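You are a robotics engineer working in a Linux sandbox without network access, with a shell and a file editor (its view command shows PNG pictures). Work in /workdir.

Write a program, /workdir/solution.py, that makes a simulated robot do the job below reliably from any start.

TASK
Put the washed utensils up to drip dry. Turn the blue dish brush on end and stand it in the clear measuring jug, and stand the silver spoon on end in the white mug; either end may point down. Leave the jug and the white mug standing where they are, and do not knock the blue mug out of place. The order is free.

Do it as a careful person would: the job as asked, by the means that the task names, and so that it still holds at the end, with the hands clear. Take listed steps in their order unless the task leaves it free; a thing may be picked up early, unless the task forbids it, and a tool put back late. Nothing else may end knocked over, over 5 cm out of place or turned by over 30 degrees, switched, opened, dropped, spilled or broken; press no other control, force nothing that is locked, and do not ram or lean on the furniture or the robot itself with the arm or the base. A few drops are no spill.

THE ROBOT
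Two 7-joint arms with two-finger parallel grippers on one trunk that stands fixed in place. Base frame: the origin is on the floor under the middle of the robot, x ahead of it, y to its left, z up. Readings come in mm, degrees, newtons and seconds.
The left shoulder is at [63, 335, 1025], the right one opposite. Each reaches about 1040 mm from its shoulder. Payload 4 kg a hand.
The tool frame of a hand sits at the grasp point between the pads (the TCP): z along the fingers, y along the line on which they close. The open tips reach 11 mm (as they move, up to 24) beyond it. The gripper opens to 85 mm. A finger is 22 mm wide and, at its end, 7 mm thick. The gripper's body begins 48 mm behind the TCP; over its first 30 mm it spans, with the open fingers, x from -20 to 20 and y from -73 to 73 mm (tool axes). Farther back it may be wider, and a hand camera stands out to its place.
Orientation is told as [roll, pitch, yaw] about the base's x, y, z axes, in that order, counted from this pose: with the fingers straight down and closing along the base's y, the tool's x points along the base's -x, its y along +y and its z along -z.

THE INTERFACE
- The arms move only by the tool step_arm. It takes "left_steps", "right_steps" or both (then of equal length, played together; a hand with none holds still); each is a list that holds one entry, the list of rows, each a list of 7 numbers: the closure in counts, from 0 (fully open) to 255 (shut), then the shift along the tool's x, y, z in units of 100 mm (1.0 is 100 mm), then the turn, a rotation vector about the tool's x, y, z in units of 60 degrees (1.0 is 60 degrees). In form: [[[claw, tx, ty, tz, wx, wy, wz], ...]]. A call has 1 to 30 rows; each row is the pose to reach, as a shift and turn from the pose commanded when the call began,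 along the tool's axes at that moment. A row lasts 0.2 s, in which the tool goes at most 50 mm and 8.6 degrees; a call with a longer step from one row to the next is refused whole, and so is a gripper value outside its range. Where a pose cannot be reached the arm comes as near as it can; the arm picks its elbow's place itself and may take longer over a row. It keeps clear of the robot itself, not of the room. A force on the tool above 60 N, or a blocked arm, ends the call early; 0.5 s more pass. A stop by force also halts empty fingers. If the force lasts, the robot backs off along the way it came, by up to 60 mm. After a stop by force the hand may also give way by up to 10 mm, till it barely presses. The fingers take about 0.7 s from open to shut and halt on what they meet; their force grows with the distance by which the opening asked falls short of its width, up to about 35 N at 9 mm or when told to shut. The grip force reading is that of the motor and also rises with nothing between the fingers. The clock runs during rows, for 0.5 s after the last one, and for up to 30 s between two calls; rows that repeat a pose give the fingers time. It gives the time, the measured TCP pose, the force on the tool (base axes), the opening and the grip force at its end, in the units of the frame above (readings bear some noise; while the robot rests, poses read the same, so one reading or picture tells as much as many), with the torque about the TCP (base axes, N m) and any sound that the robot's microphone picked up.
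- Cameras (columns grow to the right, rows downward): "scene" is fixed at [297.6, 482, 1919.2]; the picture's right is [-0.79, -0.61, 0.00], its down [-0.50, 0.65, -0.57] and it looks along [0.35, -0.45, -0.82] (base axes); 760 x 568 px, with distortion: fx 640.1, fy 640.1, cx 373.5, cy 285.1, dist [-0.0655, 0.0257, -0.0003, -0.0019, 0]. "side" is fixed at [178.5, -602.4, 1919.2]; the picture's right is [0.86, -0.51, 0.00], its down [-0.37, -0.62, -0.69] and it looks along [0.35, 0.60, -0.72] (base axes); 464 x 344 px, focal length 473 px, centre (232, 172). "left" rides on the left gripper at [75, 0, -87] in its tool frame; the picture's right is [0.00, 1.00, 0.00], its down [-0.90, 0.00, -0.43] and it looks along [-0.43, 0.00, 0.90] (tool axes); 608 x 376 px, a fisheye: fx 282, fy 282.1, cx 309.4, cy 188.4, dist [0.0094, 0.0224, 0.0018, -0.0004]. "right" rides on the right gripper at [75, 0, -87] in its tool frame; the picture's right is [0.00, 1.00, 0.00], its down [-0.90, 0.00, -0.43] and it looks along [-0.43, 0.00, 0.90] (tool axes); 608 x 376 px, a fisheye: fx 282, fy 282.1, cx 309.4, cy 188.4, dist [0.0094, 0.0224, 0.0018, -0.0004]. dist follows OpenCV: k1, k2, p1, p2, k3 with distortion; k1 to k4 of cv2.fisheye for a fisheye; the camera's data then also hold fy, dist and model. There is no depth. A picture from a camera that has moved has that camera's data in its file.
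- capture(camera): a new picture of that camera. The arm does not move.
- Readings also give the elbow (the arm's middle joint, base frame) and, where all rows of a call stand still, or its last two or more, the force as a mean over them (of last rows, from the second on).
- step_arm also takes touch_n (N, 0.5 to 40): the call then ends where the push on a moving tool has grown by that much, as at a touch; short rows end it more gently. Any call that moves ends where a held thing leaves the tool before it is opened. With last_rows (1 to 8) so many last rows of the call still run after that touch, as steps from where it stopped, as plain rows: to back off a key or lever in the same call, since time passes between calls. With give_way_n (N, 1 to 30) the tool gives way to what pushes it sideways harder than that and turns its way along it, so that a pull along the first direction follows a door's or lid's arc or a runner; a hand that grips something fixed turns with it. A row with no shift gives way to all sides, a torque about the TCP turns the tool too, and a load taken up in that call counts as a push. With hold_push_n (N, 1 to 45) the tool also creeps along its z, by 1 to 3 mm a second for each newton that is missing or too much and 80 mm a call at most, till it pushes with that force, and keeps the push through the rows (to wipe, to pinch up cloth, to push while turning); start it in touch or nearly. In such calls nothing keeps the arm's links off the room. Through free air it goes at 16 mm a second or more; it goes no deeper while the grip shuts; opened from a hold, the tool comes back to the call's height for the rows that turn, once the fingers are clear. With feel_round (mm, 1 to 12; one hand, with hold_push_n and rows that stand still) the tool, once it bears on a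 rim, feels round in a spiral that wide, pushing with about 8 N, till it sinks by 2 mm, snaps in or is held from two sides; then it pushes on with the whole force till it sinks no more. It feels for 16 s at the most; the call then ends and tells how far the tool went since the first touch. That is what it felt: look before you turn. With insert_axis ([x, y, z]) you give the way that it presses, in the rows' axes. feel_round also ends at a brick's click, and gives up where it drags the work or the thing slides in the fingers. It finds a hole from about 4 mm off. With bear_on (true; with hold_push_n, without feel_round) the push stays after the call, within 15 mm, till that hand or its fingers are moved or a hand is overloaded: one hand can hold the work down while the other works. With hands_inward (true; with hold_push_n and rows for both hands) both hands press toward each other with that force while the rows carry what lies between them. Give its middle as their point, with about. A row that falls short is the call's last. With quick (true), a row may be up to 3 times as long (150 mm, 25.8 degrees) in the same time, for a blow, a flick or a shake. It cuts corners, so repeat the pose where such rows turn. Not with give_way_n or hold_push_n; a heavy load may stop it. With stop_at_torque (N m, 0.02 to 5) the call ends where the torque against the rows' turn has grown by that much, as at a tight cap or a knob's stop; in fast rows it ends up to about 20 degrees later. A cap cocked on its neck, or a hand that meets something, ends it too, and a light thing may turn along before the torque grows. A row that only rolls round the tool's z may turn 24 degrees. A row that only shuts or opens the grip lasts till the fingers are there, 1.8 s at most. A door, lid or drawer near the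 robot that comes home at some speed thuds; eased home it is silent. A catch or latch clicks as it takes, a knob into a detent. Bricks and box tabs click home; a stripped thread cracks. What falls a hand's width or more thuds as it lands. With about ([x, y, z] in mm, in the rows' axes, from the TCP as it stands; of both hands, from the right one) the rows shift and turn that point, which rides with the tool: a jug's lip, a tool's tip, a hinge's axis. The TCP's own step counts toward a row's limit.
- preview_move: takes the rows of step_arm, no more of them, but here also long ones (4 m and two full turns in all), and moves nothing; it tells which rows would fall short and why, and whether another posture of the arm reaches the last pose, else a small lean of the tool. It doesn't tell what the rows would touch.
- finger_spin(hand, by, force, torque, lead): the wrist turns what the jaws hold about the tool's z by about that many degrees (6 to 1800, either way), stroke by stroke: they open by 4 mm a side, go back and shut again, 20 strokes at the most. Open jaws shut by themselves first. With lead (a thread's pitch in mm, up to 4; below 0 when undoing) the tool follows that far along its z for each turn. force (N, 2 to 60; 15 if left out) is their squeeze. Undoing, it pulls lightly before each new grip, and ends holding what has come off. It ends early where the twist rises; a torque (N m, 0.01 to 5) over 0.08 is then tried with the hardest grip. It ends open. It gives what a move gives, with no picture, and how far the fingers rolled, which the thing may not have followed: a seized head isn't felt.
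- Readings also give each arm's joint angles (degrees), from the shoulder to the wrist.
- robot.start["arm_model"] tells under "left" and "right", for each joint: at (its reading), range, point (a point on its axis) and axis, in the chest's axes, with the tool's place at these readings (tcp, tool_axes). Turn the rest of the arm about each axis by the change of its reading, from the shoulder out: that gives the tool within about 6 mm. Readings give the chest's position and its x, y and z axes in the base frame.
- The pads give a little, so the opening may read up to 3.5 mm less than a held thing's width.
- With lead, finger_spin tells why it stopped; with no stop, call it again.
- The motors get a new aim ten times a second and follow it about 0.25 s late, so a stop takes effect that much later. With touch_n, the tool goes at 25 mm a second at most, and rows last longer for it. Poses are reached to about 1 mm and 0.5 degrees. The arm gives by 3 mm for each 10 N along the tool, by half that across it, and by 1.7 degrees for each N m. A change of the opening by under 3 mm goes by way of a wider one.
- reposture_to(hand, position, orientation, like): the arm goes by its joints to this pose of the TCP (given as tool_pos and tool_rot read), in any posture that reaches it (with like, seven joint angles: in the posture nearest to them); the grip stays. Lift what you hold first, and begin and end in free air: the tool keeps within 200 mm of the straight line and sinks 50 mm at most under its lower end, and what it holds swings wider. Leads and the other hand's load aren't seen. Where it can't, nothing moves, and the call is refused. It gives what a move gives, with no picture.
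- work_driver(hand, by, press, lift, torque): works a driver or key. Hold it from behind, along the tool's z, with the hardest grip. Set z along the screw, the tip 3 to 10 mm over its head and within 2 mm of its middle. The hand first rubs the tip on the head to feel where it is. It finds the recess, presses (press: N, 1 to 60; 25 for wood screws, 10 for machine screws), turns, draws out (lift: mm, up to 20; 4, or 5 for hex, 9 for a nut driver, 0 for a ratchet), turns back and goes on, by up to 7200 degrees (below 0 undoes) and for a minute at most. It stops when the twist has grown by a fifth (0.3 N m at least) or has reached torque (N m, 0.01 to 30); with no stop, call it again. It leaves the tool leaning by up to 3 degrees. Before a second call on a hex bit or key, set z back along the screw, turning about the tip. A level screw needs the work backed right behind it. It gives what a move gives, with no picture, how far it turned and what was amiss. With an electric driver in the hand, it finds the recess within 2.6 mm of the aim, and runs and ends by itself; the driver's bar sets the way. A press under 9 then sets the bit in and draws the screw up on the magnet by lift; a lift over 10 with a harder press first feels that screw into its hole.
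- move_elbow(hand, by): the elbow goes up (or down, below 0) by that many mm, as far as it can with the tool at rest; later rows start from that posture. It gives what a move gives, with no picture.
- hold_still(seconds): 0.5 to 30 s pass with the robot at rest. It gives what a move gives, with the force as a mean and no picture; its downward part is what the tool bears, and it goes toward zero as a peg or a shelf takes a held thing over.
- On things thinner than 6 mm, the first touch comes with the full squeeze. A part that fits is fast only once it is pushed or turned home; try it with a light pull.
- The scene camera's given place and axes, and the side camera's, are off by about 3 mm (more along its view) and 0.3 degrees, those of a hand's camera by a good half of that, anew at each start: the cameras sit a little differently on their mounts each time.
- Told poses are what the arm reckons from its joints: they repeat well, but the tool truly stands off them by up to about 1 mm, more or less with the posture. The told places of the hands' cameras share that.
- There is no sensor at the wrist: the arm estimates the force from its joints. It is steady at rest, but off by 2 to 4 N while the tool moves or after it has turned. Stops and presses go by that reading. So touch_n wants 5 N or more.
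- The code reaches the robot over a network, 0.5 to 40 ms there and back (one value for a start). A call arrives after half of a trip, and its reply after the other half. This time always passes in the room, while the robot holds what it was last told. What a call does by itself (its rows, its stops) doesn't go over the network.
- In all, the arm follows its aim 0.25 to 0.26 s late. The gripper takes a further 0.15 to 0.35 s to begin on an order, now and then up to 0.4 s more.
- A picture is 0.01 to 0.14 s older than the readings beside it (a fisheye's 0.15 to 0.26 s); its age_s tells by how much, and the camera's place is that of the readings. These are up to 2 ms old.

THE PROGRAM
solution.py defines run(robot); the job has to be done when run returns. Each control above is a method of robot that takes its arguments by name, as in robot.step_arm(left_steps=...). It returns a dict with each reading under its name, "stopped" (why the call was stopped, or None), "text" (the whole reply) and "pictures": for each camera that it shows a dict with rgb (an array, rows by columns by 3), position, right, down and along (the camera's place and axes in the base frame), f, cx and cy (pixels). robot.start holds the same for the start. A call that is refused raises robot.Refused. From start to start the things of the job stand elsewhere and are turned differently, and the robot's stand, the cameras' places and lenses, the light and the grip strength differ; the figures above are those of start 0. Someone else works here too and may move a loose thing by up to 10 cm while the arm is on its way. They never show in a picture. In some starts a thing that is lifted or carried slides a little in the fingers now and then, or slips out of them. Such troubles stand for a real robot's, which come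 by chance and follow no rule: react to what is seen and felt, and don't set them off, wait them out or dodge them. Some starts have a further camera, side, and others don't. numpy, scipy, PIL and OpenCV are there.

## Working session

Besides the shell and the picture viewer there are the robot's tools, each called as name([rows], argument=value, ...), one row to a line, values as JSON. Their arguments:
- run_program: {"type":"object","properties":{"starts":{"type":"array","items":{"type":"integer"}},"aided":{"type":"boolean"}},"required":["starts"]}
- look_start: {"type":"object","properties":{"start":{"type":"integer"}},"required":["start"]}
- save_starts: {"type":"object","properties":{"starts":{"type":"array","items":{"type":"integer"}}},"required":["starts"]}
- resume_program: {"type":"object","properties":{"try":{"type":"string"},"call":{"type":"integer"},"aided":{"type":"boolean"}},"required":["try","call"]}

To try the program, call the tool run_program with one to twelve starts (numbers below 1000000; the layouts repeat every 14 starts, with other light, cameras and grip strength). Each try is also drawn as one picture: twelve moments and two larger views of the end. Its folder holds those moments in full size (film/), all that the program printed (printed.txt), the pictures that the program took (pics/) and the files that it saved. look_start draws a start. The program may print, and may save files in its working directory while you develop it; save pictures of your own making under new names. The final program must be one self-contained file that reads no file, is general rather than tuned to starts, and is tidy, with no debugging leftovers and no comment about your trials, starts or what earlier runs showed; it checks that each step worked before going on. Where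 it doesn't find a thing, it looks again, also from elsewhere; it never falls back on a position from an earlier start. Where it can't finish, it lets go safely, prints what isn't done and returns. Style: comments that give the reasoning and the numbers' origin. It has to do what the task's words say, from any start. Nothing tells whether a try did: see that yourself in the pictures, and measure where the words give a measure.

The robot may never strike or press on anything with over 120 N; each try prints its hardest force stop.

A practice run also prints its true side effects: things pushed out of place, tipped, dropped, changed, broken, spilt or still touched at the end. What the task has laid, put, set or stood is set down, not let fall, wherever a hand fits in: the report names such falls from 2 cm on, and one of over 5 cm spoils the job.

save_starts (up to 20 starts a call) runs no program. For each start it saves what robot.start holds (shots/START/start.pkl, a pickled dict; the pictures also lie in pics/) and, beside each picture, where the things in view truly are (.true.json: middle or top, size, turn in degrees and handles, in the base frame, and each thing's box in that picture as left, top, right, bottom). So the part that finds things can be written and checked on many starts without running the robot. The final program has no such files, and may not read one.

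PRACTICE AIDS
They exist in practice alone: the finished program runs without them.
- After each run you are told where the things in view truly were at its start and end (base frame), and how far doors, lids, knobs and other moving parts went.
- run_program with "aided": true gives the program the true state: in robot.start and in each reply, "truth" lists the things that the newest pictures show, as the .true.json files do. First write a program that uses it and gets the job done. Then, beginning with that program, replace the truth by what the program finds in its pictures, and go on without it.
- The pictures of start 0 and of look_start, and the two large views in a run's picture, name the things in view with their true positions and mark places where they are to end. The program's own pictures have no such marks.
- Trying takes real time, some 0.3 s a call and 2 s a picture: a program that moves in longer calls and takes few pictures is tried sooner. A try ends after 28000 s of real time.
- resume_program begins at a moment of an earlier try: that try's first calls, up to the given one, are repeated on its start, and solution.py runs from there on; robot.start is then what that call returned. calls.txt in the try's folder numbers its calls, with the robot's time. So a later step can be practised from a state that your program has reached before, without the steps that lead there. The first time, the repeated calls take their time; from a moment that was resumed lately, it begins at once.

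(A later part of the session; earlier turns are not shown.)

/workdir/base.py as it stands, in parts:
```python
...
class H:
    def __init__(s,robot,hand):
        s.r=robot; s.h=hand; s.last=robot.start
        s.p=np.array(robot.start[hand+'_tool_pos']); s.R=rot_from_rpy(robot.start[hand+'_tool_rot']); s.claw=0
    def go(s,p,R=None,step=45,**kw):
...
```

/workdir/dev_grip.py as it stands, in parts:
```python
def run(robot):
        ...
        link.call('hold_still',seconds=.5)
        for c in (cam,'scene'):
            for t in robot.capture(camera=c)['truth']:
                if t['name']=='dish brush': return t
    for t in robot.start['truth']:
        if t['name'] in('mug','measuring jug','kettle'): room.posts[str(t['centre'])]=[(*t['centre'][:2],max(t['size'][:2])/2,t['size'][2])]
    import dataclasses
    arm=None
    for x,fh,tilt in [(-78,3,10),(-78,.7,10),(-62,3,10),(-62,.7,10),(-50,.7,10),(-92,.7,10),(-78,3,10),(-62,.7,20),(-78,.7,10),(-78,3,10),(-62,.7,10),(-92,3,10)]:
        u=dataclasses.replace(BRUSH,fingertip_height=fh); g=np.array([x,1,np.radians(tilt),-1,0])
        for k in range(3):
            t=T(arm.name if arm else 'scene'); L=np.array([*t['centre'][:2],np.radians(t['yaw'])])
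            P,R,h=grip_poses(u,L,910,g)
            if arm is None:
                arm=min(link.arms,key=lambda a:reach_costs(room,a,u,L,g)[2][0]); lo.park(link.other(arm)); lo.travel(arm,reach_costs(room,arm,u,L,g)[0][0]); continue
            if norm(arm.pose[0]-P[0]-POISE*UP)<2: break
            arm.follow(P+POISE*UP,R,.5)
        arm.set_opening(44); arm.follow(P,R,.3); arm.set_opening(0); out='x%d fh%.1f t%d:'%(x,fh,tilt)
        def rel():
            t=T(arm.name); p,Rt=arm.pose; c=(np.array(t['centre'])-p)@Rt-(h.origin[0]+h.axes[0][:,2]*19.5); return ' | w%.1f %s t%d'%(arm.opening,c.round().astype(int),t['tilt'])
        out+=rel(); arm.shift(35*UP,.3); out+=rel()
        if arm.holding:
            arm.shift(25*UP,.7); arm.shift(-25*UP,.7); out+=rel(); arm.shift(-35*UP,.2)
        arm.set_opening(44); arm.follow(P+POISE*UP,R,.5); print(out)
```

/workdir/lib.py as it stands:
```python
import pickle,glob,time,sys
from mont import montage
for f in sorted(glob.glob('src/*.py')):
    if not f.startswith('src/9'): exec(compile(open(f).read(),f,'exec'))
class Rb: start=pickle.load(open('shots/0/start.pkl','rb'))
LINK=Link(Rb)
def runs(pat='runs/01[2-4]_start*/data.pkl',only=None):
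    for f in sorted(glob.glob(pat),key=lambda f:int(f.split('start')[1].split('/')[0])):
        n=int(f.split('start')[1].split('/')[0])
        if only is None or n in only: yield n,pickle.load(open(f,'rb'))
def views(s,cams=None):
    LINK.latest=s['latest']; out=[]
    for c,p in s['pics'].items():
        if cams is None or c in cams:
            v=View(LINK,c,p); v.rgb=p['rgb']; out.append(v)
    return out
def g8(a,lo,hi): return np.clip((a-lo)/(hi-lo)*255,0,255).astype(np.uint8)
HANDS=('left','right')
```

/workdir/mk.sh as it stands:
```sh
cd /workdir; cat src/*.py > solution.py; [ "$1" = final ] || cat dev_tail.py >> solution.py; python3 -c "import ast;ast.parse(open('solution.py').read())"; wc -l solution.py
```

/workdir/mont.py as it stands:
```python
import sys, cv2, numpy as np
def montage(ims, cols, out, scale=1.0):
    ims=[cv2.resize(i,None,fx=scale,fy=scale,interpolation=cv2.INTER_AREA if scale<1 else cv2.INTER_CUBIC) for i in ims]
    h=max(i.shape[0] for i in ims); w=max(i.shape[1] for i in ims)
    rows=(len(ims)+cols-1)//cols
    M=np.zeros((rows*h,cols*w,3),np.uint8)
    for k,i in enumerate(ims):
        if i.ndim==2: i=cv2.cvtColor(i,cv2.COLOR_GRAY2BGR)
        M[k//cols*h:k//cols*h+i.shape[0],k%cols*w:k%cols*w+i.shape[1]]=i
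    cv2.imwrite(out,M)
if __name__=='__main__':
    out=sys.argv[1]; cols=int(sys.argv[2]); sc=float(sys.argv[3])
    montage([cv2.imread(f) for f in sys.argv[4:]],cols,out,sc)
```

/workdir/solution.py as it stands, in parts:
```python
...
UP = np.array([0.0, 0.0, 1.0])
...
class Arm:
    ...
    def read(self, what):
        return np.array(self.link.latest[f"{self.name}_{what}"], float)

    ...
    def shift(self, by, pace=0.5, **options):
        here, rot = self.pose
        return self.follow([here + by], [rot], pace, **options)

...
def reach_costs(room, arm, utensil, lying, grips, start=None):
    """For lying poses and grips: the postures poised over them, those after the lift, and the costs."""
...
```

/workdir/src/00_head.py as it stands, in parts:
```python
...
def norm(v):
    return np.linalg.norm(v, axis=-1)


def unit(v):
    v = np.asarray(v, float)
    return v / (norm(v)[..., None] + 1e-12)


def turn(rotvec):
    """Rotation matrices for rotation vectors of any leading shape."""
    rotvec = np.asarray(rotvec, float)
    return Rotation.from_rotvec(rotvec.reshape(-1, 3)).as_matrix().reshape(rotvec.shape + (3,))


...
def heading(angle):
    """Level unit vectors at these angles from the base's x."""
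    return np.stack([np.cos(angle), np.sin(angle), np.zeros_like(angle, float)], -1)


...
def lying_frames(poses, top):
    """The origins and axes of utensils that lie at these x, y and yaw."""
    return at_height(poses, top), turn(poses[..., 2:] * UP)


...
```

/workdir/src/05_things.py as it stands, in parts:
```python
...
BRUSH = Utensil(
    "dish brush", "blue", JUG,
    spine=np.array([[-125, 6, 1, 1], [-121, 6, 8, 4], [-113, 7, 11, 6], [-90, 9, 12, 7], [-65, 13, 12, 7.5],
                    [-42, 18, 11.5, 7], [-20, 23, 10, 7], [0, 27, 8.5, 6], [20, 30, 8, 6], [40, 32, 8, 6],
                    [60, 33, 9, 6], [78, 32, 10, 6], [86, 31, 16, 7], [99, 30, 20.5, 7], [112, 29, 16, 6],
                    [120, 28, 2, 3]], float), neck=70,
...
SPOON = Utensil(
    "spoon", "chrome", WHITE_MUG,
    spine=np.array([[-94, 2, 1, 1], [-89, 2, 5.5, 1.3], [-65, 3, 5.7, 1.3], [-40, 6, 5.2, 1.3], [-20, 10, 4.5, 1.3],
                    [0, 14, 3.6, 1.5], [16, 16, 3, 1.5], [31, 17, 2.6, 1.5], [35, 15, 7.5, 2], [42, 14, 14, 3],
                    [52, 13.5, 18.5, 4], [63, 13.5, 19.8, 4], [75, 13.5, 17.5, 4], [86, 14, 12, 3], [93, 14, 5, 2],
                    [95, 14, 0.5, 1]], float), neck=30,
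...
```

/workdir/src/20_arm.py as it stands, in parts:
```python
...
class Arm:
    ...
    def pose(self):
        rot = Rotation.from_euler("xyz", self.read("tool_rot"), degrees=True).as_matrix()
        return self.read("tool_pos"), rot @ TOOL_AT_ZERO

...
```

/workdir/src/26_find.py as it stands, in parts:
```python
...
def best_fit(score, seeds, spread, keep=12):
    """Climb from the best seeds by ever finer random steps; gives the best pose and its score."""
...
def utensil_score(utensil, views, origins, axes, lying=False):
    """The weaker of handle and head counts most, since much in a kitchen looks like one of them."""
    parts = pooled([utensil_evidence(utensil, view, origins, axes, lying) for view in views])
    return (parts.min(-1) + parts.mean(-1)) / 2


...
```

run_program(starts=[27,29], aided=true)

```text
start 27: the program ran to its end; ended at 190 s after 205 calls; force stops 0; side effects: none; picture: runs/016_start27/film.png
truly, at the start (base frame, mm): dish brush middle [680.0, 22.0, 930.0], turned -90.0 degrees; measuring jug middle [932.0, -105.0, 982.0], turned -154.0 degrees; spoon middle [544.0, -34.0, 919.0], turned 69.0 degrees; mug middle [581.0, 186.0, 957.0], turned -175.0 degrees; mug middle [627.0, 393.0, 957.0], turned -70.0 degrees
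truly, at the end (base frame, mm): dish brush middle [666.0, 45.0, 927.0], turned -85.0 degrees; measuring jug middle [932.0, -105.0, 982.0], turned -154.0 degrees; spoon middle [544.0, -34.0, 919.0], turned 69.0 degrees; mug middle [578.0, 199.0, 957.0], turned -160.0 degrees; mug middle [627.0, 393.0, 957.0], turned -70.0 degrees; kettle switch middle [794.0, 242.0, 948.0], turned to 0.0 degrees (shut 0.0, open 14.0); top sink unit drawer middle [718.0, 187.0, 779.0], slid to 0.0 (shut 0.0, open 475.0); kettle middle [890.0, 266.0, 1024.0], turned -90.0 degrees; kettle base middle [890.0, 298.0, 921.0], turned -90.0 degrees; kettle lid middle [891.0, 294.0, 1125.0], turned to -0.0 degrees (shut 0.0, open 82.0); second sink unit drawer middle [718.0, 187.0, 635.0], slid to 0.0 (shut 0.0, open 475.0); kettle base cord middle [1049.0, 153.0, 937.0]; kettle base plug middle [1085.0, 70.0, 1080.0], turned -90.0 degrees
truly, parts that move: kettle switch turns from 0 (shut) to 14 (open) degrees: 0 at the start, 0 to 0 on the way, 0 at the end; top sink unit drawer slides from 0 (shut) to 475 (open) mm: 0 at the start, 0 to 0 on the way, 0 at the end; kettle lid turns from 0 (shut) to 82 (open) degrees: -0 at the start, -0 to -0 on the way, -0 at the end; second sink unit drawer slides from 0 (shut) to 475 (open) mm: 0 at the start, 0 to 0 on the way, 0 at the end
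x-78 fh3.0 t10: | w24.8 [ 0  0 -1] t0 | w24.8 [-1  0 -1] t0 | w0.0 [16 -4 38] t0
x-78 fh0.7 t10: | w24.8 [-1  0 -1] t1 | w24.8 [0 0 0] t1 | w0.0 [15 -4 32] t0
x-62 fh3.0 t10: | w24.8 [ 0  1 -1] t0 | w24.8 [0 1 0] t0 | w24.8 [-1  0 -1] t0
x-62 fh0.7 t10: | w24.8 [0 1 0] t0 | w0.0 [11  3 34] t4
x-50 fh0.7 t10: | w24.8 [0 0 1] t3 | w24.8 [0 0 1] t3 | w24.8 [1 0 1] t3
x-92 fh0.7 t10: | w0.0 [14 -2 27] t4 | w0.0 [ 6  0 35] t4
x-78 fh3.0 t10: | w24.8 [0 1 0] t3 | w24.8 [1 1 0] t3 | w24.8 [1 1 6] t5
x-62 fh0.7 t20: | w0.0 [ 0  0 17] t0 | w0.0 [ 3  1 26] t0
x-78 fh0.7 t10: | w24.8 [0 1 1] t0 | w0.0 [10  2 33] t4
x-78 fh3.0 t10: | w24.8 [-1  1  0] t4 | w0.0 [ 8  4 34] t4
x-62 fh0.7 t10: | w24.8 [0 1 0] t3 | w0.0 [ 9 -1 33] t0
x-92 fh3.0 t10: | w23.1 [-1 -1  3] t16 | w0.0 [-1  5 22] t100

start 29: the program ran to its end; ended at 211 s after 243 calls; force stops 0; side effects: none; picture: runs/016_start29/film.png
truly, at the start (base frame, mm): dish brush middle [639.0, -120.0, 930.0], turned -90.0 degrees; measuring jug middle [808.0, -64.0, 982.0], turned -28.0 degrees; spoon middle [544.0, -182.0, 919.0], turned 69.0 degrees; mug middle [523.0, 36.0, 957.0], turned -69.0 degrees; mug middle [595.0, 183.0, 957.0], turned 9.0 degrees
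truly, at the end (base frame, mm): dish brush middle [646.0, -121.0, 930.0], turned -92.0 degrees; measuring jug middle [808.0, -64.0, 982.0], turned -28.0 degrees; spoon middle [544.0, -182.0, 919.0], turned 69.0 degrees; mug middle [523.0, 36.0, 957.0], turned -69.0 degrees; mug middle [595.0, 183.0, 957.0], turned 9.0 degrees; kettle switch middle [794.0, 142.0, 948.0], turned to 0.0 degrees (shut 0.0, open 14.0); top sink unit drawer middle [718.0, 87.0, 779.0], slid to 0.0 (shut 0.0, open 475.0); kettle middle [890.0, 166.0, 1024.0], turned -90.0 degrees; kettle base middle [890.0, 198.0, 921.0], turned -90.0 degrees; kettle lid middle [891.0, 194.0, 1125.0], turned to -0.0 degrees (shut 0.0, open 82.0); second sink unit drawer middle [718.0, 87.0, 635.0], slid to 0.0 (shut 0.0, open 475.0); kettle base cord middle [1049.0, 53.0, 937.0]; kettle base plug middle [1085.0, -30.0, 1080.0], turned -90.0 degrees
truly, parts that move: kettle switch turns from 0 (shut) to 14 (open) degrees: 0 at the start, 0 to 0 on the way, 0 at the end; top sink unit drawer slides from 0 (shut) to 475 (open) mm: 0 at the start, 0 to 0 on the way, 0 at the end; kettle lid turns from 0 (shut) to 82 (open) degrees: -0 at the start, -0 to -0 on the way, -0 at the end; second sink unit drawer slides from 0 (shut) to 475 (open) mm: 0 at the start, 0 to 0 on the way, 0 at the end
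x-78 fh3.0 t10: | w24.8 [0 0 0] t0 | w24.8 [0 0 0] t0 | w24.8 [0 0 0] t0
x-78 fh0.7 t10: | w24.8 [0 0 0] t0 | w24.8 [-1  0  0] t0 | w24.8 [-1  0  1] t0
x-62 fh3.0 t10: | w24.8 [ 0  1 -1] t0 | w24.8 [1 0 0] t0 | w24.8 [0 0 0] t0
x-62 fh0.7 t10: | w24.8 [0 0 0] t0 | w24.8 [1 0 0] t0 | w24.8 [1 1 0] t0
x-50 fh0.7 t10: | w24.8 [ 0  0 -1] t0 | w24.8 [ 1  0 -1] t0 | w24.8 [0 1 0] t1
x-92 fh0.7 t10: | w24.8 [ 0  0 -1] t0 | w24.8 [ 0  0 -1] t0 | w24.8 [0 0 0] t0
x-78 fh3.0 t10: | w24.8 [0 0 0] t0 | w24.8 [-1  0  1] t0 | w24.8 [-1  0  1] t0
x-62 fh0.7 t20: | w24.8 [ 0 -1  0] t0 | w24.8 [0 0 0] t0 | w24.8 [0 0 1] t0
x-78 fh0.7 t10: | w24.8 [ 0  0 -1] t0 | w24.8 [ 0  1 -1] t0 | w24.8 [ 0  0 -1] t0
x-78 fh3.0 t10: | w24.8 [ 0  0 -1] t4 | w24.8 [0 1 0] t4 | w24.8 [ 1  0 -1] t4
x-62 fh0.7 t10: | w24.8 [ 0  1 -1] t3 | w24.8 [0 1 0] t3 | w24.8 [0 1 0] t3
x-92 fh3.0 t10: | w24.8 [0 0 0] t3 | w24.8 [0 1 0] t3 | w24.8 [0 1 1] t3
```

```bash
cd /workdir; sh mk.sh; ls runs/016_start27/pics/*.png | wc -l; ls runs/016_start27/pics/*.png | xargs -n1 basename | tr '\n' ' ' | cut -c1-900; echo; cat runs/016_start27/calls.txt | awk '{printf "%s:%s:%s ",$1,$2,substr($4,1,4)}' | cut -c1-2600
```

```text
1557 solution.py
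56
000_left.png 000_right.png 000_scene.png 000_side.png 002_scene.png 010_left.png 016_left.png 019_left.png 024_left.png 030_left.png 033_left.png 039_left.png 042_left.png 047_left.png 053_left.png 056_left.png 062_left.png 065_left.png 070_left.png 076_left.png 082_left.png 085_left.png 090_left.png 093_left.png 099_left.png 102_left.png 107_left.png 113_left.png 116_left.png 122_left.png 126_left.png 130_left.png 134_left.png 139_left.png 143_left.png 147_left.png 153_left.png 156_left.png 162_left.png 165_left.png 170_left.png 173_left.png 179_left.png 182_left.png 186_left.png 190_left.png 195_left.png 198_left.png 203_left.png 206_left.png 211_left.png 215_left.png 219_left.png 222_left.png 228_left.png 231_left.png 

1:1.1:hold 2:1.1:capt 3:4.3:step 4:7.3:step 5:11.8:step 6:16.0:step 7:17.0:hold 8:17.1:capt 9:18.8:step 10:20.4:step 11:21.9:step 12:22.9:hold 13:23.0:capt 14:24.2:step 15:25.3:hold 16:25.3:capt 17:26.2:step 18:27.2:step 19:28.2:hold 20:28.3:capt 21:29.6:step 22:31.6:step 23:32.5:step 24:33.5:hold 25:33.6:capt 26:34.5:step 27:35.6:hold 28:35.6:capt 29:36.6:step 30:38.1:step 31:39.6:step 32:40.7:hold 33:40.7:capt 34:41.9:step 35:42.9:hold 36:43.0:capt 37:43.7:step 38:44.9:step 39:45.9:hold 40:46.0:capt 41:47.3:step 42:49.3:step 43:50.2:step 44:51.3:hold 45:51.3:capt 46:52.2:step 47:53.3:hold 48:53.3:capt 49:54.3:step 50:55.8:step 51:57.4:step 52:58.4:hold 53:58.4:capt 54:59.6:step 55:60.6:hold 56:60.7:capt 57:61.4:step 58:62.3:step 59:63.4:hold 60:63.4:capt 61:64.7:step 62:66.1:step 63:67.2:step 64:68.3:hold 65:68.3:capt 66:69.2:step 67:70.8:step 68:72.3:step 69:73.4:hold 70:73.4:capt 71:74.5:step 72:75.6:hold 73:75.6:capt 74:77.4:step 75:78.3:step 76:79.3:hold 77:79.4:capt 78:80.1:step 79:81.2:hold 80:81.2:capt 81:82.1:step 82:83.7:step 83:85.2:step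 84:86.2:hold 85:86.3:capt 86:87.6:step 87:88.6:hold 88:88.7:capt 89:89.6:step 90:90.5:step 91:91.5:hold 92:91.5:capt 93:92.9:step 94:94.5:step 95:95.7:step 96:96.7:hold 97:96.8:capt 98:97.9:step 99:98.9:hold 100:99.0:capt 101:99.9:step 102:101.4:step 103:103.2:step 104:104.2:hold 105:104.3:capt 106:105.4:step 107:106.5:hold 108:106.5:capt 109:108.0:step 110:108.8:step 111:109.8:hold 112:109.9:capt 113:110.6:step 114:111.7:hold 115:111.7:capt 116:112.6:step 117:114.2:step 118:115.7:step 119:116.8:hold 120:116.8:capt 121:118.0:step 122:119.0:hold 123:119.0:capt 124:119.8:step 125:120.7:step 126:121.7:hold 127:121.8:capt 128:123.1:step 129:124.5:step 130:125.6:step 131:126.6:hold 132:126.7:capt 133:127.8:step 134:128.9:hold 135:128.9:capt 136:129.8:step 137:131.4:step 138:133.1:step 139:134.2:hold 140:134.2:capt 141:135.5:step 142:136.5:hold 143:136.6:capt 144:138.1:step 145:139.1:step 146:140.1:hold 147:140.1:capt 148:141.4:step 149:142.4:hold 150:142.5:capt 151:143.4:step 152:144.9:step 153:146.5:step 154:147.5:hold 155:147.6:capt 156:148.7:step 157:149.8:hold 158:149.8:capt 159:151.4:step 160:152.1:step 161:153.1:hold 162:153.2:capt 163:153.9:step 164:155.0:hold 165:155.0:capt 166:155.9:step 167:157.6:step 168:159.1:step 169:160.2:hold 170:160.2:capt 171:161.4:step 172:162.4:hold 173:162.4:capt 174:164.0:step 175:164.7:step 176:165.8:hold 177:165.8:capt 178:166.6:step 179:167.6:hold 180:167.7:capt 181:168.6:step 182:170.1:step 183:171.5:step 184:172.5:hold 185:172.6:capt 186:173.7:step 187:174.8:hold 188:174.
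```

View /workdir/runs/016_start27/film.png

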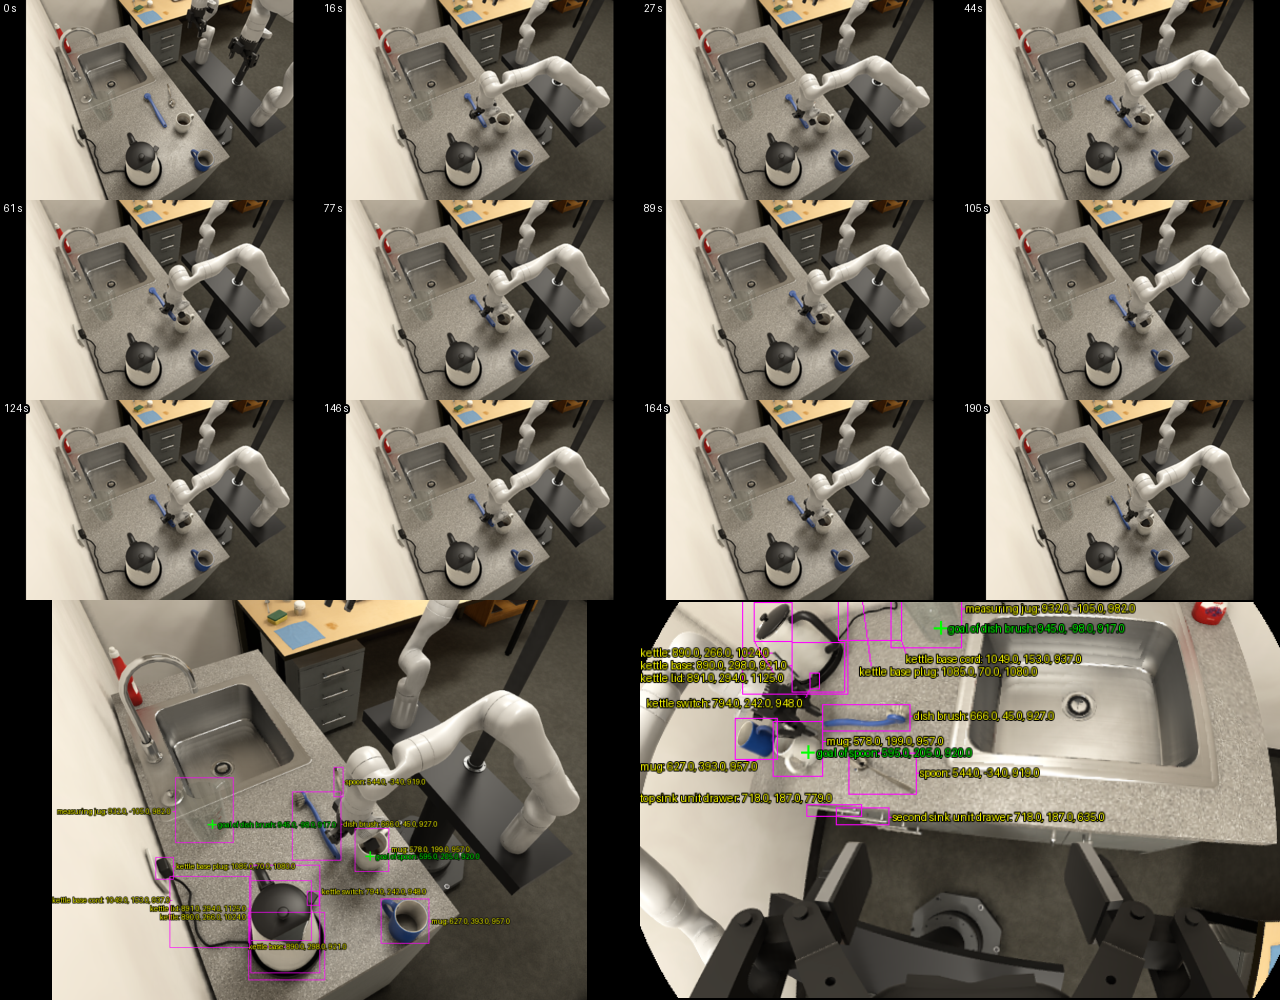

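```bash
cd /workdir; cat > e16.py <<'EOF'
from lib import *
for pat in('runs/01[2-5]_start*/data.pkl',):
  for n,d in runs(pat):
    out=set()
    for s in d:
        for a in HANDS:
            w=s['latest'][a+'_gripper_width']
            if 1<w<30: out.add('%s w%.0f f%.0f'%(a[0],w,s['latest'][a+'_finger_force']))
    print(n,sorted(out))
EOF
python3 e16.py; grep -B1 -A1 "lift.* w 0\|lift stopped\|carry stopped\|hover0.* w 0" runs/01[2-4]*/printed.txt | cut -c1-170
python3 - <<'EOF'
s=open('/workdir/dev_grip.py').read()
a=s.index('    for x,fh,tilt in'); b=s.index('        u=dataclasses')
s=s[:a]+'''    first=True
    for x,fh,tilt in [(15,3,0),(-78,3,10),(-62,3,10),(-45,3,10),(15,3,0),(-78,3,10),(-78,.7,20),(-62,.7,20),(-45,.7,20),(15,3,0),(-78,3,10),(-62,.7,10),(-45,3,20)]:
'''+s[b:]
s=s.replace("arm.shift(25*UP,.7); arm.shift(-25*UP,.7); out+=rel(); arm.shift(-35*UP,.2)","""arm.shift(25*UP,.7); arm.shift(-25*UP,.7); out+=rel()
            if first and arm.holding: arm.shift(np.array([20,-50,0])); P=P+[20,-50,0]; first=False
            arm.shift(-35*UP,.2)""")
s=s.replace("' | w%.1f %s t%d'%(arm.opening,","' | w%.1f f%.0f %s t%d'%(arm.opening,arm.read('finger_force'),")
s=s.replace("arm=min(link.arms,key=lambda a:reach_costs(room,a,u,L,g)[2][0])","arm=link.arms[0]")
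open('/workdir/dev_grip.py','w').write(s)
EOF
cat src/*.py dev_grip.py > solution.py
```

```text
1 ['r w10 f33', 'r w18 f32', 'r w18 f33', 'r w18 f34']
1 ['r w10 f33', 'r w18 f33']
5 ['r w10 f40', 'r w10 f41', 'r w25 f41']
14 ['l w10 f33', 'r w17 f33', 'r w18 f33']
16 ['r w10 f38', 'r w10 f39', 'r w18 f38', 'r w18 f39']
17 ['r w10 f44', 'r w10 f45', 'r w18 f44', 'r w18 f45']
18 ['r w10 f21', 'r w10 f22', 'r w18 f21', 'r w18 f22']
20 ['r w11 f42', 'r w18 f41', 'r w18 f42']
21 ['r w10 f41', 'r w10 f42']
22 ['r w10 f28', 'r w10 f29', 'r w25 f29']
23 ['l w25 f37', 'l w25 f38', 'r w10 f38']
24 ['r w10 f34', 'r w10 f35', 'r w25 f35', 'r w3 f30']
25 ['l w10 f22', 'l w25 f22']
26 ['l w10 f36', 'l w10 f37', 'r w18 f37']
27 ['l w25 f43', 'r w10 f42', 'r w10 f43', 'r w25 f43']
27 ['r w10 f42', 'r w10 f43']
29 ['r w10 f32', 'r w10 f33', 'r w18 f32', 'r w18 f33']
33 ['r w10 f23', 'r w25 f22', 'r w25 f23']
runs/012_start5/printed.txt-lift None
runs/012_start5/printed.txt:   lift t 57.0 w 0.0 c [-54.  -0.  67.] h [10. -2. 51.] tilt 0
runs/012_start5/printed.txt-dish brush [(1.3, 'r', -70, 20, -1), (1.4, 'r', -70, 20, 1), (1.7, 'r', -70, 10, -1)]
--
runs/013_start14/printed.txt-   grip t 65.8 w 17.9 c [-52.  -1.  22.] h [-115.   -0.   40.] tilt 1
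runs/013_start14/printed.txt:   lift t 68.0 w 0.0 c [-43.   1.  56.] h [-106.    1.   74.] tilt 0
runs/013_start14/printed.txt-dish brush [(4.9, 'r', 55, 10, -1)]
--
runs/013_start20/printed.txt-   grip t 129.4 w 0.0 c [-58. -85.  30.] h [-32. -84.  24.] tilt 14
runs/013_start20/printed.txt:   lift t 131.6 w 0.0 c [-51. -85.  65.] h [-25. -85.  59.] tilt 14
runs/013_start20/printed.txt-spoon [(1.9, 'r', -32, 12, -1)]
--
runs/013_start22/printed.txt-   grip t 151.5 w 10.4 c [-32.   0.  25.] h [-6.  1. 20.] tilt 2
runs/013_start22/printed.txt:   lift t 153.7 w 0.0 c [-22.   1.  58.] h [ 4.  1. 54.] tilt 0
runs/013_start22/printed.txt-spoon [(2.2, 'r', -32, 12, -1)]
--
runs/014_start24/printed.txt-   grip t 143.5 w 10.4 c [32.  1. 24.] h [ 6.  0. 20.] tilt 0
runs/014_start24/printed.txt:carry stopped in row 14 (right hand): the held thing left the tool; the commanded pose is now the measured one
runs/014_start24/printed.txt:   hover0 t 150.5 w 0.0 c [ 40. -19. 191.] h [ 19. -23. 205.] tilt 14
runs/014_start24/printed.txt-spoon [(2.1, 'r', -32, 12, -1)]
```

run_program(starts=[27,41], aided=true)

```text
start 27: the program ran to its end; ended at 193 s after 248 calls; force stops 0; side effects: none; picture: runs/017_start27/film.png
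truly, at the start (base frame, mm): dish brush middle [680.0, 22.0, 930.0], turned -90.0 degrees; measuring jug middle [932.0, -105.0, 982.0], turned -154.0 degrees; spoon middle [544.0, -34.0, 919.0], turned 69.0 degrees; mug middle [581.0, 186.0, 957.0], turned -175.0 degrees; mug middle [627.0, 393.0, 957.0], turned -70.0 degrees
truly, at the end (base frame, mm): dish brush middle [680.0, 22.0, 930.0], turned -90.0 degrees; measuring jug middle [932.0, -105.0, 982.0], turned -154.0 degrees; spoon middle [544.0, -34.0, 919.0], turned 69.0 degrees; mug middle [581.0, 186.0, 957.0], turned -175.0 degrees; mug middle [627.0, 393.0, 957.0], turned -70.0 degrees; kettle switch middle [794.0, 242.0, 948.0], turned to 0.0 degrees (shut 0.0, open 14.0); top sink unit drawer middle [718.0, 187.0, 779.0], slid to 0.0 (shut 0.0, open 475.0); kettle lid middle [891.0, 294.0, 1125.0], turned to -0.0 degrees (shut 0.0, open 82.0); kettle middle [890.0, 266.0, 1024.0], turned -90.0 degrees; kettle base middle [890.0, 298.0, 921.0], turned -90.0 degrees
truly, parts that move: kettle switch turns from 0 (shut) to 14 (open) degrees: 0 at the start, 0 to 0 on the way, 0 at the end; top sink unit drawer slides from 0 (shut) to 475 (open) mm: 0 at the start, 0 to 0 on the way, 0 at the end; kettle lid turns from 0 (shut) to 82 (open) degrees: -0 at the start, -0 to -0 on the way, -0 at the end
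x15 fh3.0 t0: | w0.0 f31 [-123   83  153] t0 | w0.0 f31 [-124   83  159] t0
x-78 fh3.0 t10: | w0.0 f27 [-21  80 133] t0 | w0.0 f27 [-21  79 138] t0
x-62 fh3.0 t10: | w0.0 f34 [-32  78 134] t0 | w0.0 f35 [-33  78 138] t0
x-45 fh3.0 t10: | w0.0 f34 [-43  77 134] t0 | w0.0 f35 [-42  77 146] t0
x15 fh3.0 t0: | w0.0 f33 [-97  79 146] t0 | w0.0 f34 [-96  79 157] t0
x-78 fh3.0 t10: | w0.0 f33 [  0  76 135] t0 | w0.0 f32 [  0  77 146] t0
x-78 fh0.7 t20: | w0.0 f27 [  2  75 126] t0 | w0.0 f27 [  2  76 137] t0
x-62 fh0.7 t20: | w0.0 f35 [-11  73 133] t0 | w0.0 f35 [-11  73 143] t0
x-45 fh0.7 t20: | w0.0 f34 [-28  71 140] t0 | w0.0 f34 [-26  72 151] t0
x15 fh3.0 t0: | w0.0 f30 [-84  72 158] t0 | w0.0 f31 [-83  71 168] t0
x-78 fh3.0 t10: | w0.0 f34 [ 12  71 150] t0 | w0.0 f34 [ 14  71 161] t0
x-62 fh0.7 t10: | w0.0 f33 [ -3  71 160] t0 | w0.0 f33 [ -2  71 171] t0
x-45 fh3.0 t20: | w0.0 f33 [-20  69 150] t0 | w0.0 f33 [-18  71 160] t0

start 41: the program ran to its end; ended at 186 s after 248 calls; force stops 0; side effects: none; picture: runs/017_start41/film.png
truly, at the start (base frame, mm): dish brush middle [680.0, 22.0, 930.0], turned -90.0 degrees; measuring jug middle [932.0, -105.0, 982.0], turned -154.0 degrees; spoon middle [544.0, -34.0, 919.0], turned 69.0 degrees; mug middle [581.0, 186.0, 957.0], turned -175.0 degrees; mug middle [627.0, 393.0, 957.0], turned -70.0 degrees
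truly, at the end (base frame, mm): dish brush middle [680.0, 22.0, 930.0], turned -90.0 degrees; measuring jug middle [932.0, -105.0, 982.0], turned -154.0 degrees; spoon middle [544.0, -34.0, 919.0], turned 69.0 degrees; mug middle [581.0, 186.0, 957.0], turned -175.0 degrees; mug middle [627.0, 393.0, 957.0], turned -70.0 degrees; kettle switch middle [794.0, 242.0, 948.0], turned to 0.0 degrees (shut 0.0, open 14.0); top sink unit drawer middle [718.0, 187.0, 779.0], slid to 0.0 (shut 0.0, open 475.0); kettle lid middle [891.0, 294.0, 1125.0], turned to -0.0 degrees (shut 0.0, open 82.0); kettle middle [890.0, 266.0, 1024.0], turned -90.0 degrees; kettle base middle [890.0, 298.0, 921.0], turned -90.0 degrees
truly, parts that move: kettle switch turns from 0 (shut) to 14 (open) degrees: 0 at the start, 0 to 0 on the way, 0 at the end; top sink unit drawer slides from 0 (shut) to 475 (open) mm: 0 at the start, 0 to 0 on the way, 0 at the end; kettle lid turns from 0 (shut) to 82 (open) degrees: -0 at the start, -0 to -0 on the way, -0 at the end
x15 fh3.0 t0: | w0.0 f31 [-120   81  142] t0 | w0.0 f32 [-121   82  147] t0
x-78 fh3.0 t10: | w0.0 f34 [-19  79 123] t0 | w0.0 f34 [-20  80 128] t0
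x-62 fh3.0 t10: | w0.0 f36 [-31  78 124] t0 | w0.0 f36 [-30  78 136] t0
x-45 fh3.0 t10: | w0.0 f34 [-43  76 131] t0 | w0.0 f34 [-43  78 141] t0
x15 fh3.0 t0: | w0.0 f33 [-97  78 142] t0 | w0.0 f32 [-97  77 154] t0
x-78 fh3.0 t10: | w0.0 f34 [  0  77 132] t0 | w0.0 f33 [  1  78 143] t0
x-78 fh0.7 t20: | w0.0 f34 [  2  75 122] t0 | w0.0 f34 [  3  75 133] t0
x-62 fh0.7 t20: | w0.0 f35 [-12  73 130] t0 | w0.0 f35 [-12  73 140] t0
x-45 fh0.7 t20: | w0.0 f35 [-31  70 137] t0 | w0.0 f35 [-29  71 147] t0
x15 fh3.0 t0: | w0.0 f35 [-85  70 155] t0 | w0.0 f35 [-84  71 166] t0
x-78 fh3.0 t10: | w0.0 f34 [  8  69 146] t0 | w0.0 f34 [ 11  71 158] t0
x-62 fh0.7 t10: | w0.0 f35 [ -6  69 157] t0 | w0.0 f35 [ -5  71 167] t0
x-45 fh3.0 t20: | w0.0 f24 [-26  68 148] t0 | w0.0 f24 [-24  69 159] t0
```

```bash
cd /workdir; sed -i 's/in \[(15,3,0),(-78,3,10),(-62,3,10),(-45,3,10),(15,3,0)/in [(-62,3,10),(-62,3,10),(-78,3,10),(-45,3,10),(15,3,0)/; s/arm=link.arms\[0\]; lo.park/arm=link.arms[0]; L0=L; lo.park/; s/lo.travel(arm,reach_costs(room,arm,u,L,g)\[0\]\[0\])/print(lo.travel(arm,reach_costs(room,arm,u,L,np.array([-78,1,.17,-1,0]))[0][0]))/; s/ f%.0f %s t%d.%(arm.opening,arm.read(.finger_force.),/ %s t%d'"'"'%(arm.opening,/' dev_grip.py; grep -n "w%.1f" dev_grip.py | cut -c100-300; cat src/*.py dev_grip.py > solution.py
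```

```text
:,2]*19.5); return ' | w%.1f %s t%d'%(arm.opening,c.round().astype(int),t['tilt'])
```

run_program(starts=[27,41], aided=true)

```text
start 27: the program ran to its end; ended at 252 s after 268 calls; force stops 0; side effects: none; picture: runs/018_start27/film.png
truly, at the start (base frame, mm): dish brush middle [680.0, 22.0, 930.0], turned -90.0 degrees; measuring jug middle [932.0, -105.0, 982.0], turned -154.0 degrees; spoon middle [544.0, -34.0, 919.0], turned 69.0 degrees; mug middle [581.0, 186.0, 957.0], turned -175.0 degrees; mug middle [627.0, 393.0, 957.0], turned -70.0 degrees
truly, at the end (base frame, mm): dish brush middle [720.0, -15.0, 930.0], turned -98.0 degrees; measuring jug middle [932.0, -105.0, 982.0], turned -154.0 degrees; spoon middle [544.0, -34.0, 919.0], turned 69.0 degrees; mug middle [581.0, 186.0, 957.0], turned -175.0 degrees; mug middle [627.0, 393.0, 957.0], turned -70.0 degrees; kettle switch middle [794.0, 242.0, 948.0], turned to 0.0 degrees (shut 0.0, open 14.0); top sink unit drawer middle [718.0, 187.0, 779.0], slid to 0.0 (shut 0.0, open 475.0); kettle middle [890.0, 266.0, 1024.0], turned -90.0 degrees; kettle base middle [890.0, 298.0, 921.0], turned -90.0 degrees; kettle base cord middle [1049.0, 153.0, 937.0]; kettle lid middle [891.0, 294.0, 1125.0], turned to -0.0 degrees (shut 0.0, open 82.0); second sink unit drawer middle [718.0, 187.0, 635.0], slid to 0.0 (shut 0.0, open 475.0); kettle base plug middle [1085.0, 70.0, 1080.0], turned -90.0 degrees; plug middle [1014.0, -253.0, 926.0], turned -90.0 degrees
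truly, parts that move: kettle switch turns from 0 (shut) to 14 (open) degrees: 0 at the start, 0 to 0 on the way, 0 at the end; top sink unit drawer slides from 0 (shut) to 475 (open) mm: 0 at the start, 0 to 0 on the way, 0 at the end; kettle lid turns from 0 (shut) to 82 (open) degrees: -0 at the start, -0 to -0 on the way, -0 at the end; second sink unit drawer slides from 0 (shut) to 475 (open) mm: 0 at the start, 0 to 0 on the way, 0 at the end
True
x-62 fh3.0 t10: | w24.8 [0 1 0] t0 | w24.8 [-1  1  0] t0 | w24.8 [0 1 4] t4
x-62 fh3.0 t10: | w24.8 [0 0 0] t0 | w24.8 [0 1 0] t0 | w24.8 [0 1 0] t0
x-78 fh3.0 t10: | w24.8 [0 1 0] t0 | w24.8 [0 1 0] t0 | w24.8 [0 1 0] t0
x-45 fh3.0 t10: | w24.8 [ 0  0 -1] t0 | w24.8 [ 0  0 -1] t0 | w24.8 [0 1 0] t0
x15 fh3.0 t0: | w0.0 [-45   5  30] t0 | w0.0 [-45   6  41] t0
x-78 fh3.0 t10: | w24.8 [0 0 0] t0 | w0.0 [12  2 34] t4
x-78 fh0.7 t20: | w24.8 [ 0  0 -1] t4 | w0.0 [16  5 31] t4
x-62 fh0.7 t20: | w24.8 [ 0  1 -1] t3 | w24.8 [-1  1 -1] t3 | w24.8 [0 1 0] t3
x-45 fh0.7 t20: | w24.5 [ 0  1 -1] t3 | w24.5 [0 0 0] t3 | w24.5 [0 0 0] t4
x15 fh3.0 t0: | w0.0 [-32   5  53] t4 | w0.0 [-28   6  64] t4
x-78 fh3.0 t10: | w24.8 [ 0  2 -1] t4 | w24.8 [-1  1  0] t3 | w24.8 [-1  1  0] t3
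x-62 fh0.7 t10: | w24.8 [0 1 0] t4 | w24.8 [0 1 0] t3 | w0.0 [12  4 34] t4
x-45 fh3.0 t20: | w24.8 [-1  1  0] t4 | w24.8 [-1  1  0] t4 | w24.8 [-1  2  0] t3

start 41: the program ran to its end; ended at 245 s after 273 calls; force stops 0; side effects: none; picture: runs/018_start41/film.png
truly, at the start (base frame, mm): dish brush middle [680.0, 22.0, 930.0], turned -90.0 degrees; measuring jug middle [932.0, -105.0, 982.0], turned -154.0 degrees; spoon middle [544.0, -34.0, 919.0], turned 69.0 degrees; mug middle [581.0, 186.0, 957.0], turned -175.0 degrees; mug middle [627.0, 393.0, 957.0], turned -70.0 degrees
truly, at the end (base frame, mm): dish brush middle [706.0, -27.0, 930.0], turned -93.0 degrees; measuring jug middle [932.0, -105.0, 982.0], turned -154.0 degrees; spoon middle [544.0, -34.0, 919.0], turned 69.0 degrees; mug middle [581.0, 186.0, 957.0], turned -175.0 degrees; mug middle [627.0, 393.0, 957.0], turned -70.0 degrees; kettle switch middle [794.0, 242.0, 948.0], turned to 0.0 degrees (shut 0.0, open 14.0); top sink unit drawer middle [718.0, 187.0, 779.0], slid to 0.0 (shut 0.0, open 475.0); kettle middle [890.0, 266.0, 1024.0], turned -90.0 degrees; kettle base middle [890.0, 298.0, 921.0], turned -90.0 degrees; kettle lid middle [891.0, 294.0, 1125.0], turned to -0.0 degrees (shut 0.0, open 82.0); kettle base cord middle [1049.0, 153.0, 937.0]; kettle base plug middle [1085.0, 70.0, 1080.0], turned -90.0 degrees; second sink unit drawer middle [718.0, 187.0, 635.0], slid to 0.0 (shut 0.0, open 475.0); plug middle [1014.0, -253.0, 926.0], turned -90.0 degrees
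truly, parts that move: kettle switch turns from 0 (shut) to 14 (open) degrees: 0 at the start, 0 to 0 on the way, 0 at the end; top sink unit drawer slides from 0 (shut) to 475 (open) mm: 0 at the start, 0 to 0 on the way, 0 at the end; kettle lid turns from 0 (shut) to 82 (open) degrees: -0 at the start, -0 to -0 on the way, -0 at the end; second sink unit drawer slides from 0 (shut) to 475 (open) mm: 0 at the start, 0 to 0 on the way, 0 at the end
True
x-62 fh3.0 t10: | w24.8 [ 0  0 -1] t0 | w24.8 [ 0  0 -1] t0 | w24.8 [ 0  1 -1] t0
x-62 fh3.0 t10: | w24.8 [ 0  0 -1] t0 | w24.8 [ 0  1 -1] t0 | w24.8 [0 1 0] t0
x-78 fh3.0 t10: | w24.8 [1 0 0] t0 | w24.8 [1 0 0] t0 | w24.8 [1 0 0] t0
x-45 fh3.0 t10: | w24.8 [-1  1 -1] t0 | w24.8 [ 0  1 -1] t0 | w24.8 [-1  0  0] t0
x15 fh3.0 t0: | w0.0 [-46   3  42] t4 | w0.0 [-45   5  53] t4
x-78 fh3.0 t10: | w24.8 [ 1  1 -1] t3 | w24.8 [ 0  1 -1] t3 | w24.8 [ 0  0 -1] t3
x-78 fh0.7 t20: | w24.8 [0 2 0] t3 | w24.8 [0 1 0] t3 | w24.8 [0 1 0] t3
x-62 fh0.7 t20: | w24.8 [-1  2  0] t4 | w24.8 [0 0 1] t4 | w24.8 [0 1 0] t3
x-45 fh0.7 t20: | w24.4 [ 0  0 -1] t3 | w24.4 [0 1 0] t3 | w24.4 [ 0  1 -1] t3
x15 fh3.0 t0: | w0.0 [-28   4  48] t4 | w0.0 [-27   6  58] t4
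x-78 fh3.0 t10: | w24.8 [0 1 0] t3 | w24.8 [-1  0  0] t3 | w24.8 [0 1 0] t3
x-62 fh0.7 t10: | w24.8 [1 1 0] t0 | w24.8 [1 1 0] t0 | w24.8 [1 1 0] t0
x-45 fh3.0 t20: | w24.8 [-1  0 -1] t3 | w24.8 [ 0  0 -1] t3 | w24.8 [ 0  0 -1] t3
```

```bash
cd /workdir; sh mk.sh; cat > e17.py <<'EOF'
from lib import *
for n,d in runs('runs/01[2-5]_start*/data.pkl'):
    T=d[-1]['truth']; out=str(n)
    for u in(BRUSH,SPOON):
        t=T[u.name]; v=T[u.vessel.name]; ax=np.array(v['centre'])-(15 if u is BRUSH else 19)*heading(np.radians(v['yaw']))
        c=np.array(t['centre']); h=np.array(t['handles'][0]); w=unit(h-c)
        out+=' | %s tilt %d z %d off %.0f hz %.2f'%(u.name[:5],t['tilt'],c[2]-910,norm((c-ax)[:2]),w[2])
    print(out)
print(T['spoon'])
EOF
python3 e17.py
cat > e18.py <<'EOF'
from lib import *
import dataclasses
D=[]
for n,d in runs('runs/01[2-5]_start*/data.pkl'):
  for s in d:
    if s['tag']=='poise dish brush' or s['tag']=='take' and s['truth']['dish brush']['centre'][2]<935 and norm(np.array(s['latest'][list(s['pics'])[0]+'_tool_pos'])-s['truth']['dish brush']['centre'])<130:
        t=s['truth']['dish brush']; true=np.array([*t['centre'][:2],np.radians(t['yaw'])]); V=views(s); arm=[a for a in LINK.arms if a.name==V[0].camera][0]
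        if norm(arm.pose[0]-t['centre'])<125: D.append((np.sign(arm.pose[1][:,0]@heading(true[2])),true,V))
D.sort(key=lambda x:x[0]); print([int(x[0]) for x in D])
for dz in(0,3,5):
    sp=BRUSH.spine.copy(); sp[-3:,1]+=np.array([.4,.8,1])*dz; u=dataclasses.replace(BRUSH,spine=sp); E=[]
    for side,true,V in D:
        p,sc=best_fit(lambda p: utensil_score(u,V,*lying_frames(p,910.),lying=True),true+np.random.default_rng(0).normal(size=(1000,3))*[6,6,.03],(3,3,.03)); E.append((((p-true)@turn(true[2]*UP))[0],sc))
    E=np.array(E); print(dz,E[:,0].round().astype(int),E[:,1].mean().round(3),flush=True)
EOF
python3 e18.py
```

```text
1557 solution.py
1 | dish  tilt 48 z 108 off 33 hz -0.80 | spoon tilt 63 z 90 off 37 hz 0.88
1 | dish  tilt 47 z 108 off 32 hz -0.81 | spoon tilt 55 z 83 off 27 hz 0.79
5 | dish  tilt 66 z 124 off 36 hz 0.87 | spoon tilt 55 z 83 off 26 hz 0.80
14 | dish  tilt 47 z 107 off 31 hz -0.80 | spoon tilt 55 z 83 off 27 hz 0.80
16 | dish  tilt 48 z 108 off 32 hz -0.81 | spoon tilt 55 z 83 off 27 hz 0.79
17 | dish  tilt 48 z 108 off 32 hz -0.80 | spoon tilt 55 z 83 off 27 hz 0.79
18 | dish  tilt 47 z 107 off 33 hz -0.80 | spoon tilt 55 z 83 off 27 hz 0.79
20 | dish  tilt 47 z 108 off 32 hz -0.81 | spoon tilt 55 z 82 off 25 hz 0.81
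21 | dish  tilt 0 z 20 off 267 hz -0.11 | spoon tilt 55 z 82 off 28 hz 0.83
22 | dish  tilt 118 z 114 off 35 hz 0.92 | spoon tilt 55 z 83 off 26 hz 0.80
23 | dish  tilt 119 z 112 off 41 hz 0.91 | spoon tilt 55 z 82 off 27 hz 0.81
24 | dish  tilt 76 z 128 off 43 hz 0.94 | spoon tilt 128 z 85 off 23 hz 0.80
25 | dish  tilt 122 z 111 off 31 hz 0.89 | spoon tilt 55 z 82 off 26 hz 0.81
26 | dish  tilt 48 z 108 off 33 hz -0.80 | spoon tilt 55 z 83 off 27 hz 0.80
27 | dish  tilt 72 z 122 off 45 hz 0.88 | spoon tilt 55 z 83 off 28 hz 0.81
27 | dish  tilt 0 z 20 off 292 hz -0.11 | spoon tilt 55 z 83 off 28 hz 0.81
29 | dish  tilt 48 z 108 off 33 hz -0.81 | spoon tilt 55 z 83 off 27 hz 0.79
33 | dish  tilt 72 z 127 off 41 hz 0.91 | spoon tilt 55 z 83 off 27 hz 0.80
{'name': 'spoon', 'centre': [563.0, 66.0, 993.0], 'size': [189.0, 39.0, 18.0], 'yaw': 163.0, 'tilt': 55, 'foot_top_z': [910.0, 1075.0], 'handles': [[578.0, 62.0, 1014.0]]}
[-1, -1, -1, -1, -1, -1, -1, -1, -1, -1, -1, -1, -1, -1, 1, 1, 1, 1, 1, 1, 1, 1, 1, 1, 1]
0 [ -3   0  -1 -11  -2  -5  -3  -4  -7  -8  -8  -9  -8   5  -2   0  -2  -1
  -2   0  -2   0   0  -1  -1] 0.617
3 [ -1  -1  -1 -12  -3  -5  -3  -4  -9  -9  -8  -9  -7   6  -1  -1  -1  -2
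  -2   0  -1  -1   1  -2   0] 0.631
5 [ -1  -2  -1 -13  -2  -8  -4  -3 -10  -8  -9  -9  -4   7   0   0  -1  -1
  -2   0  -1  -1   1  -3   1] 0.637
```

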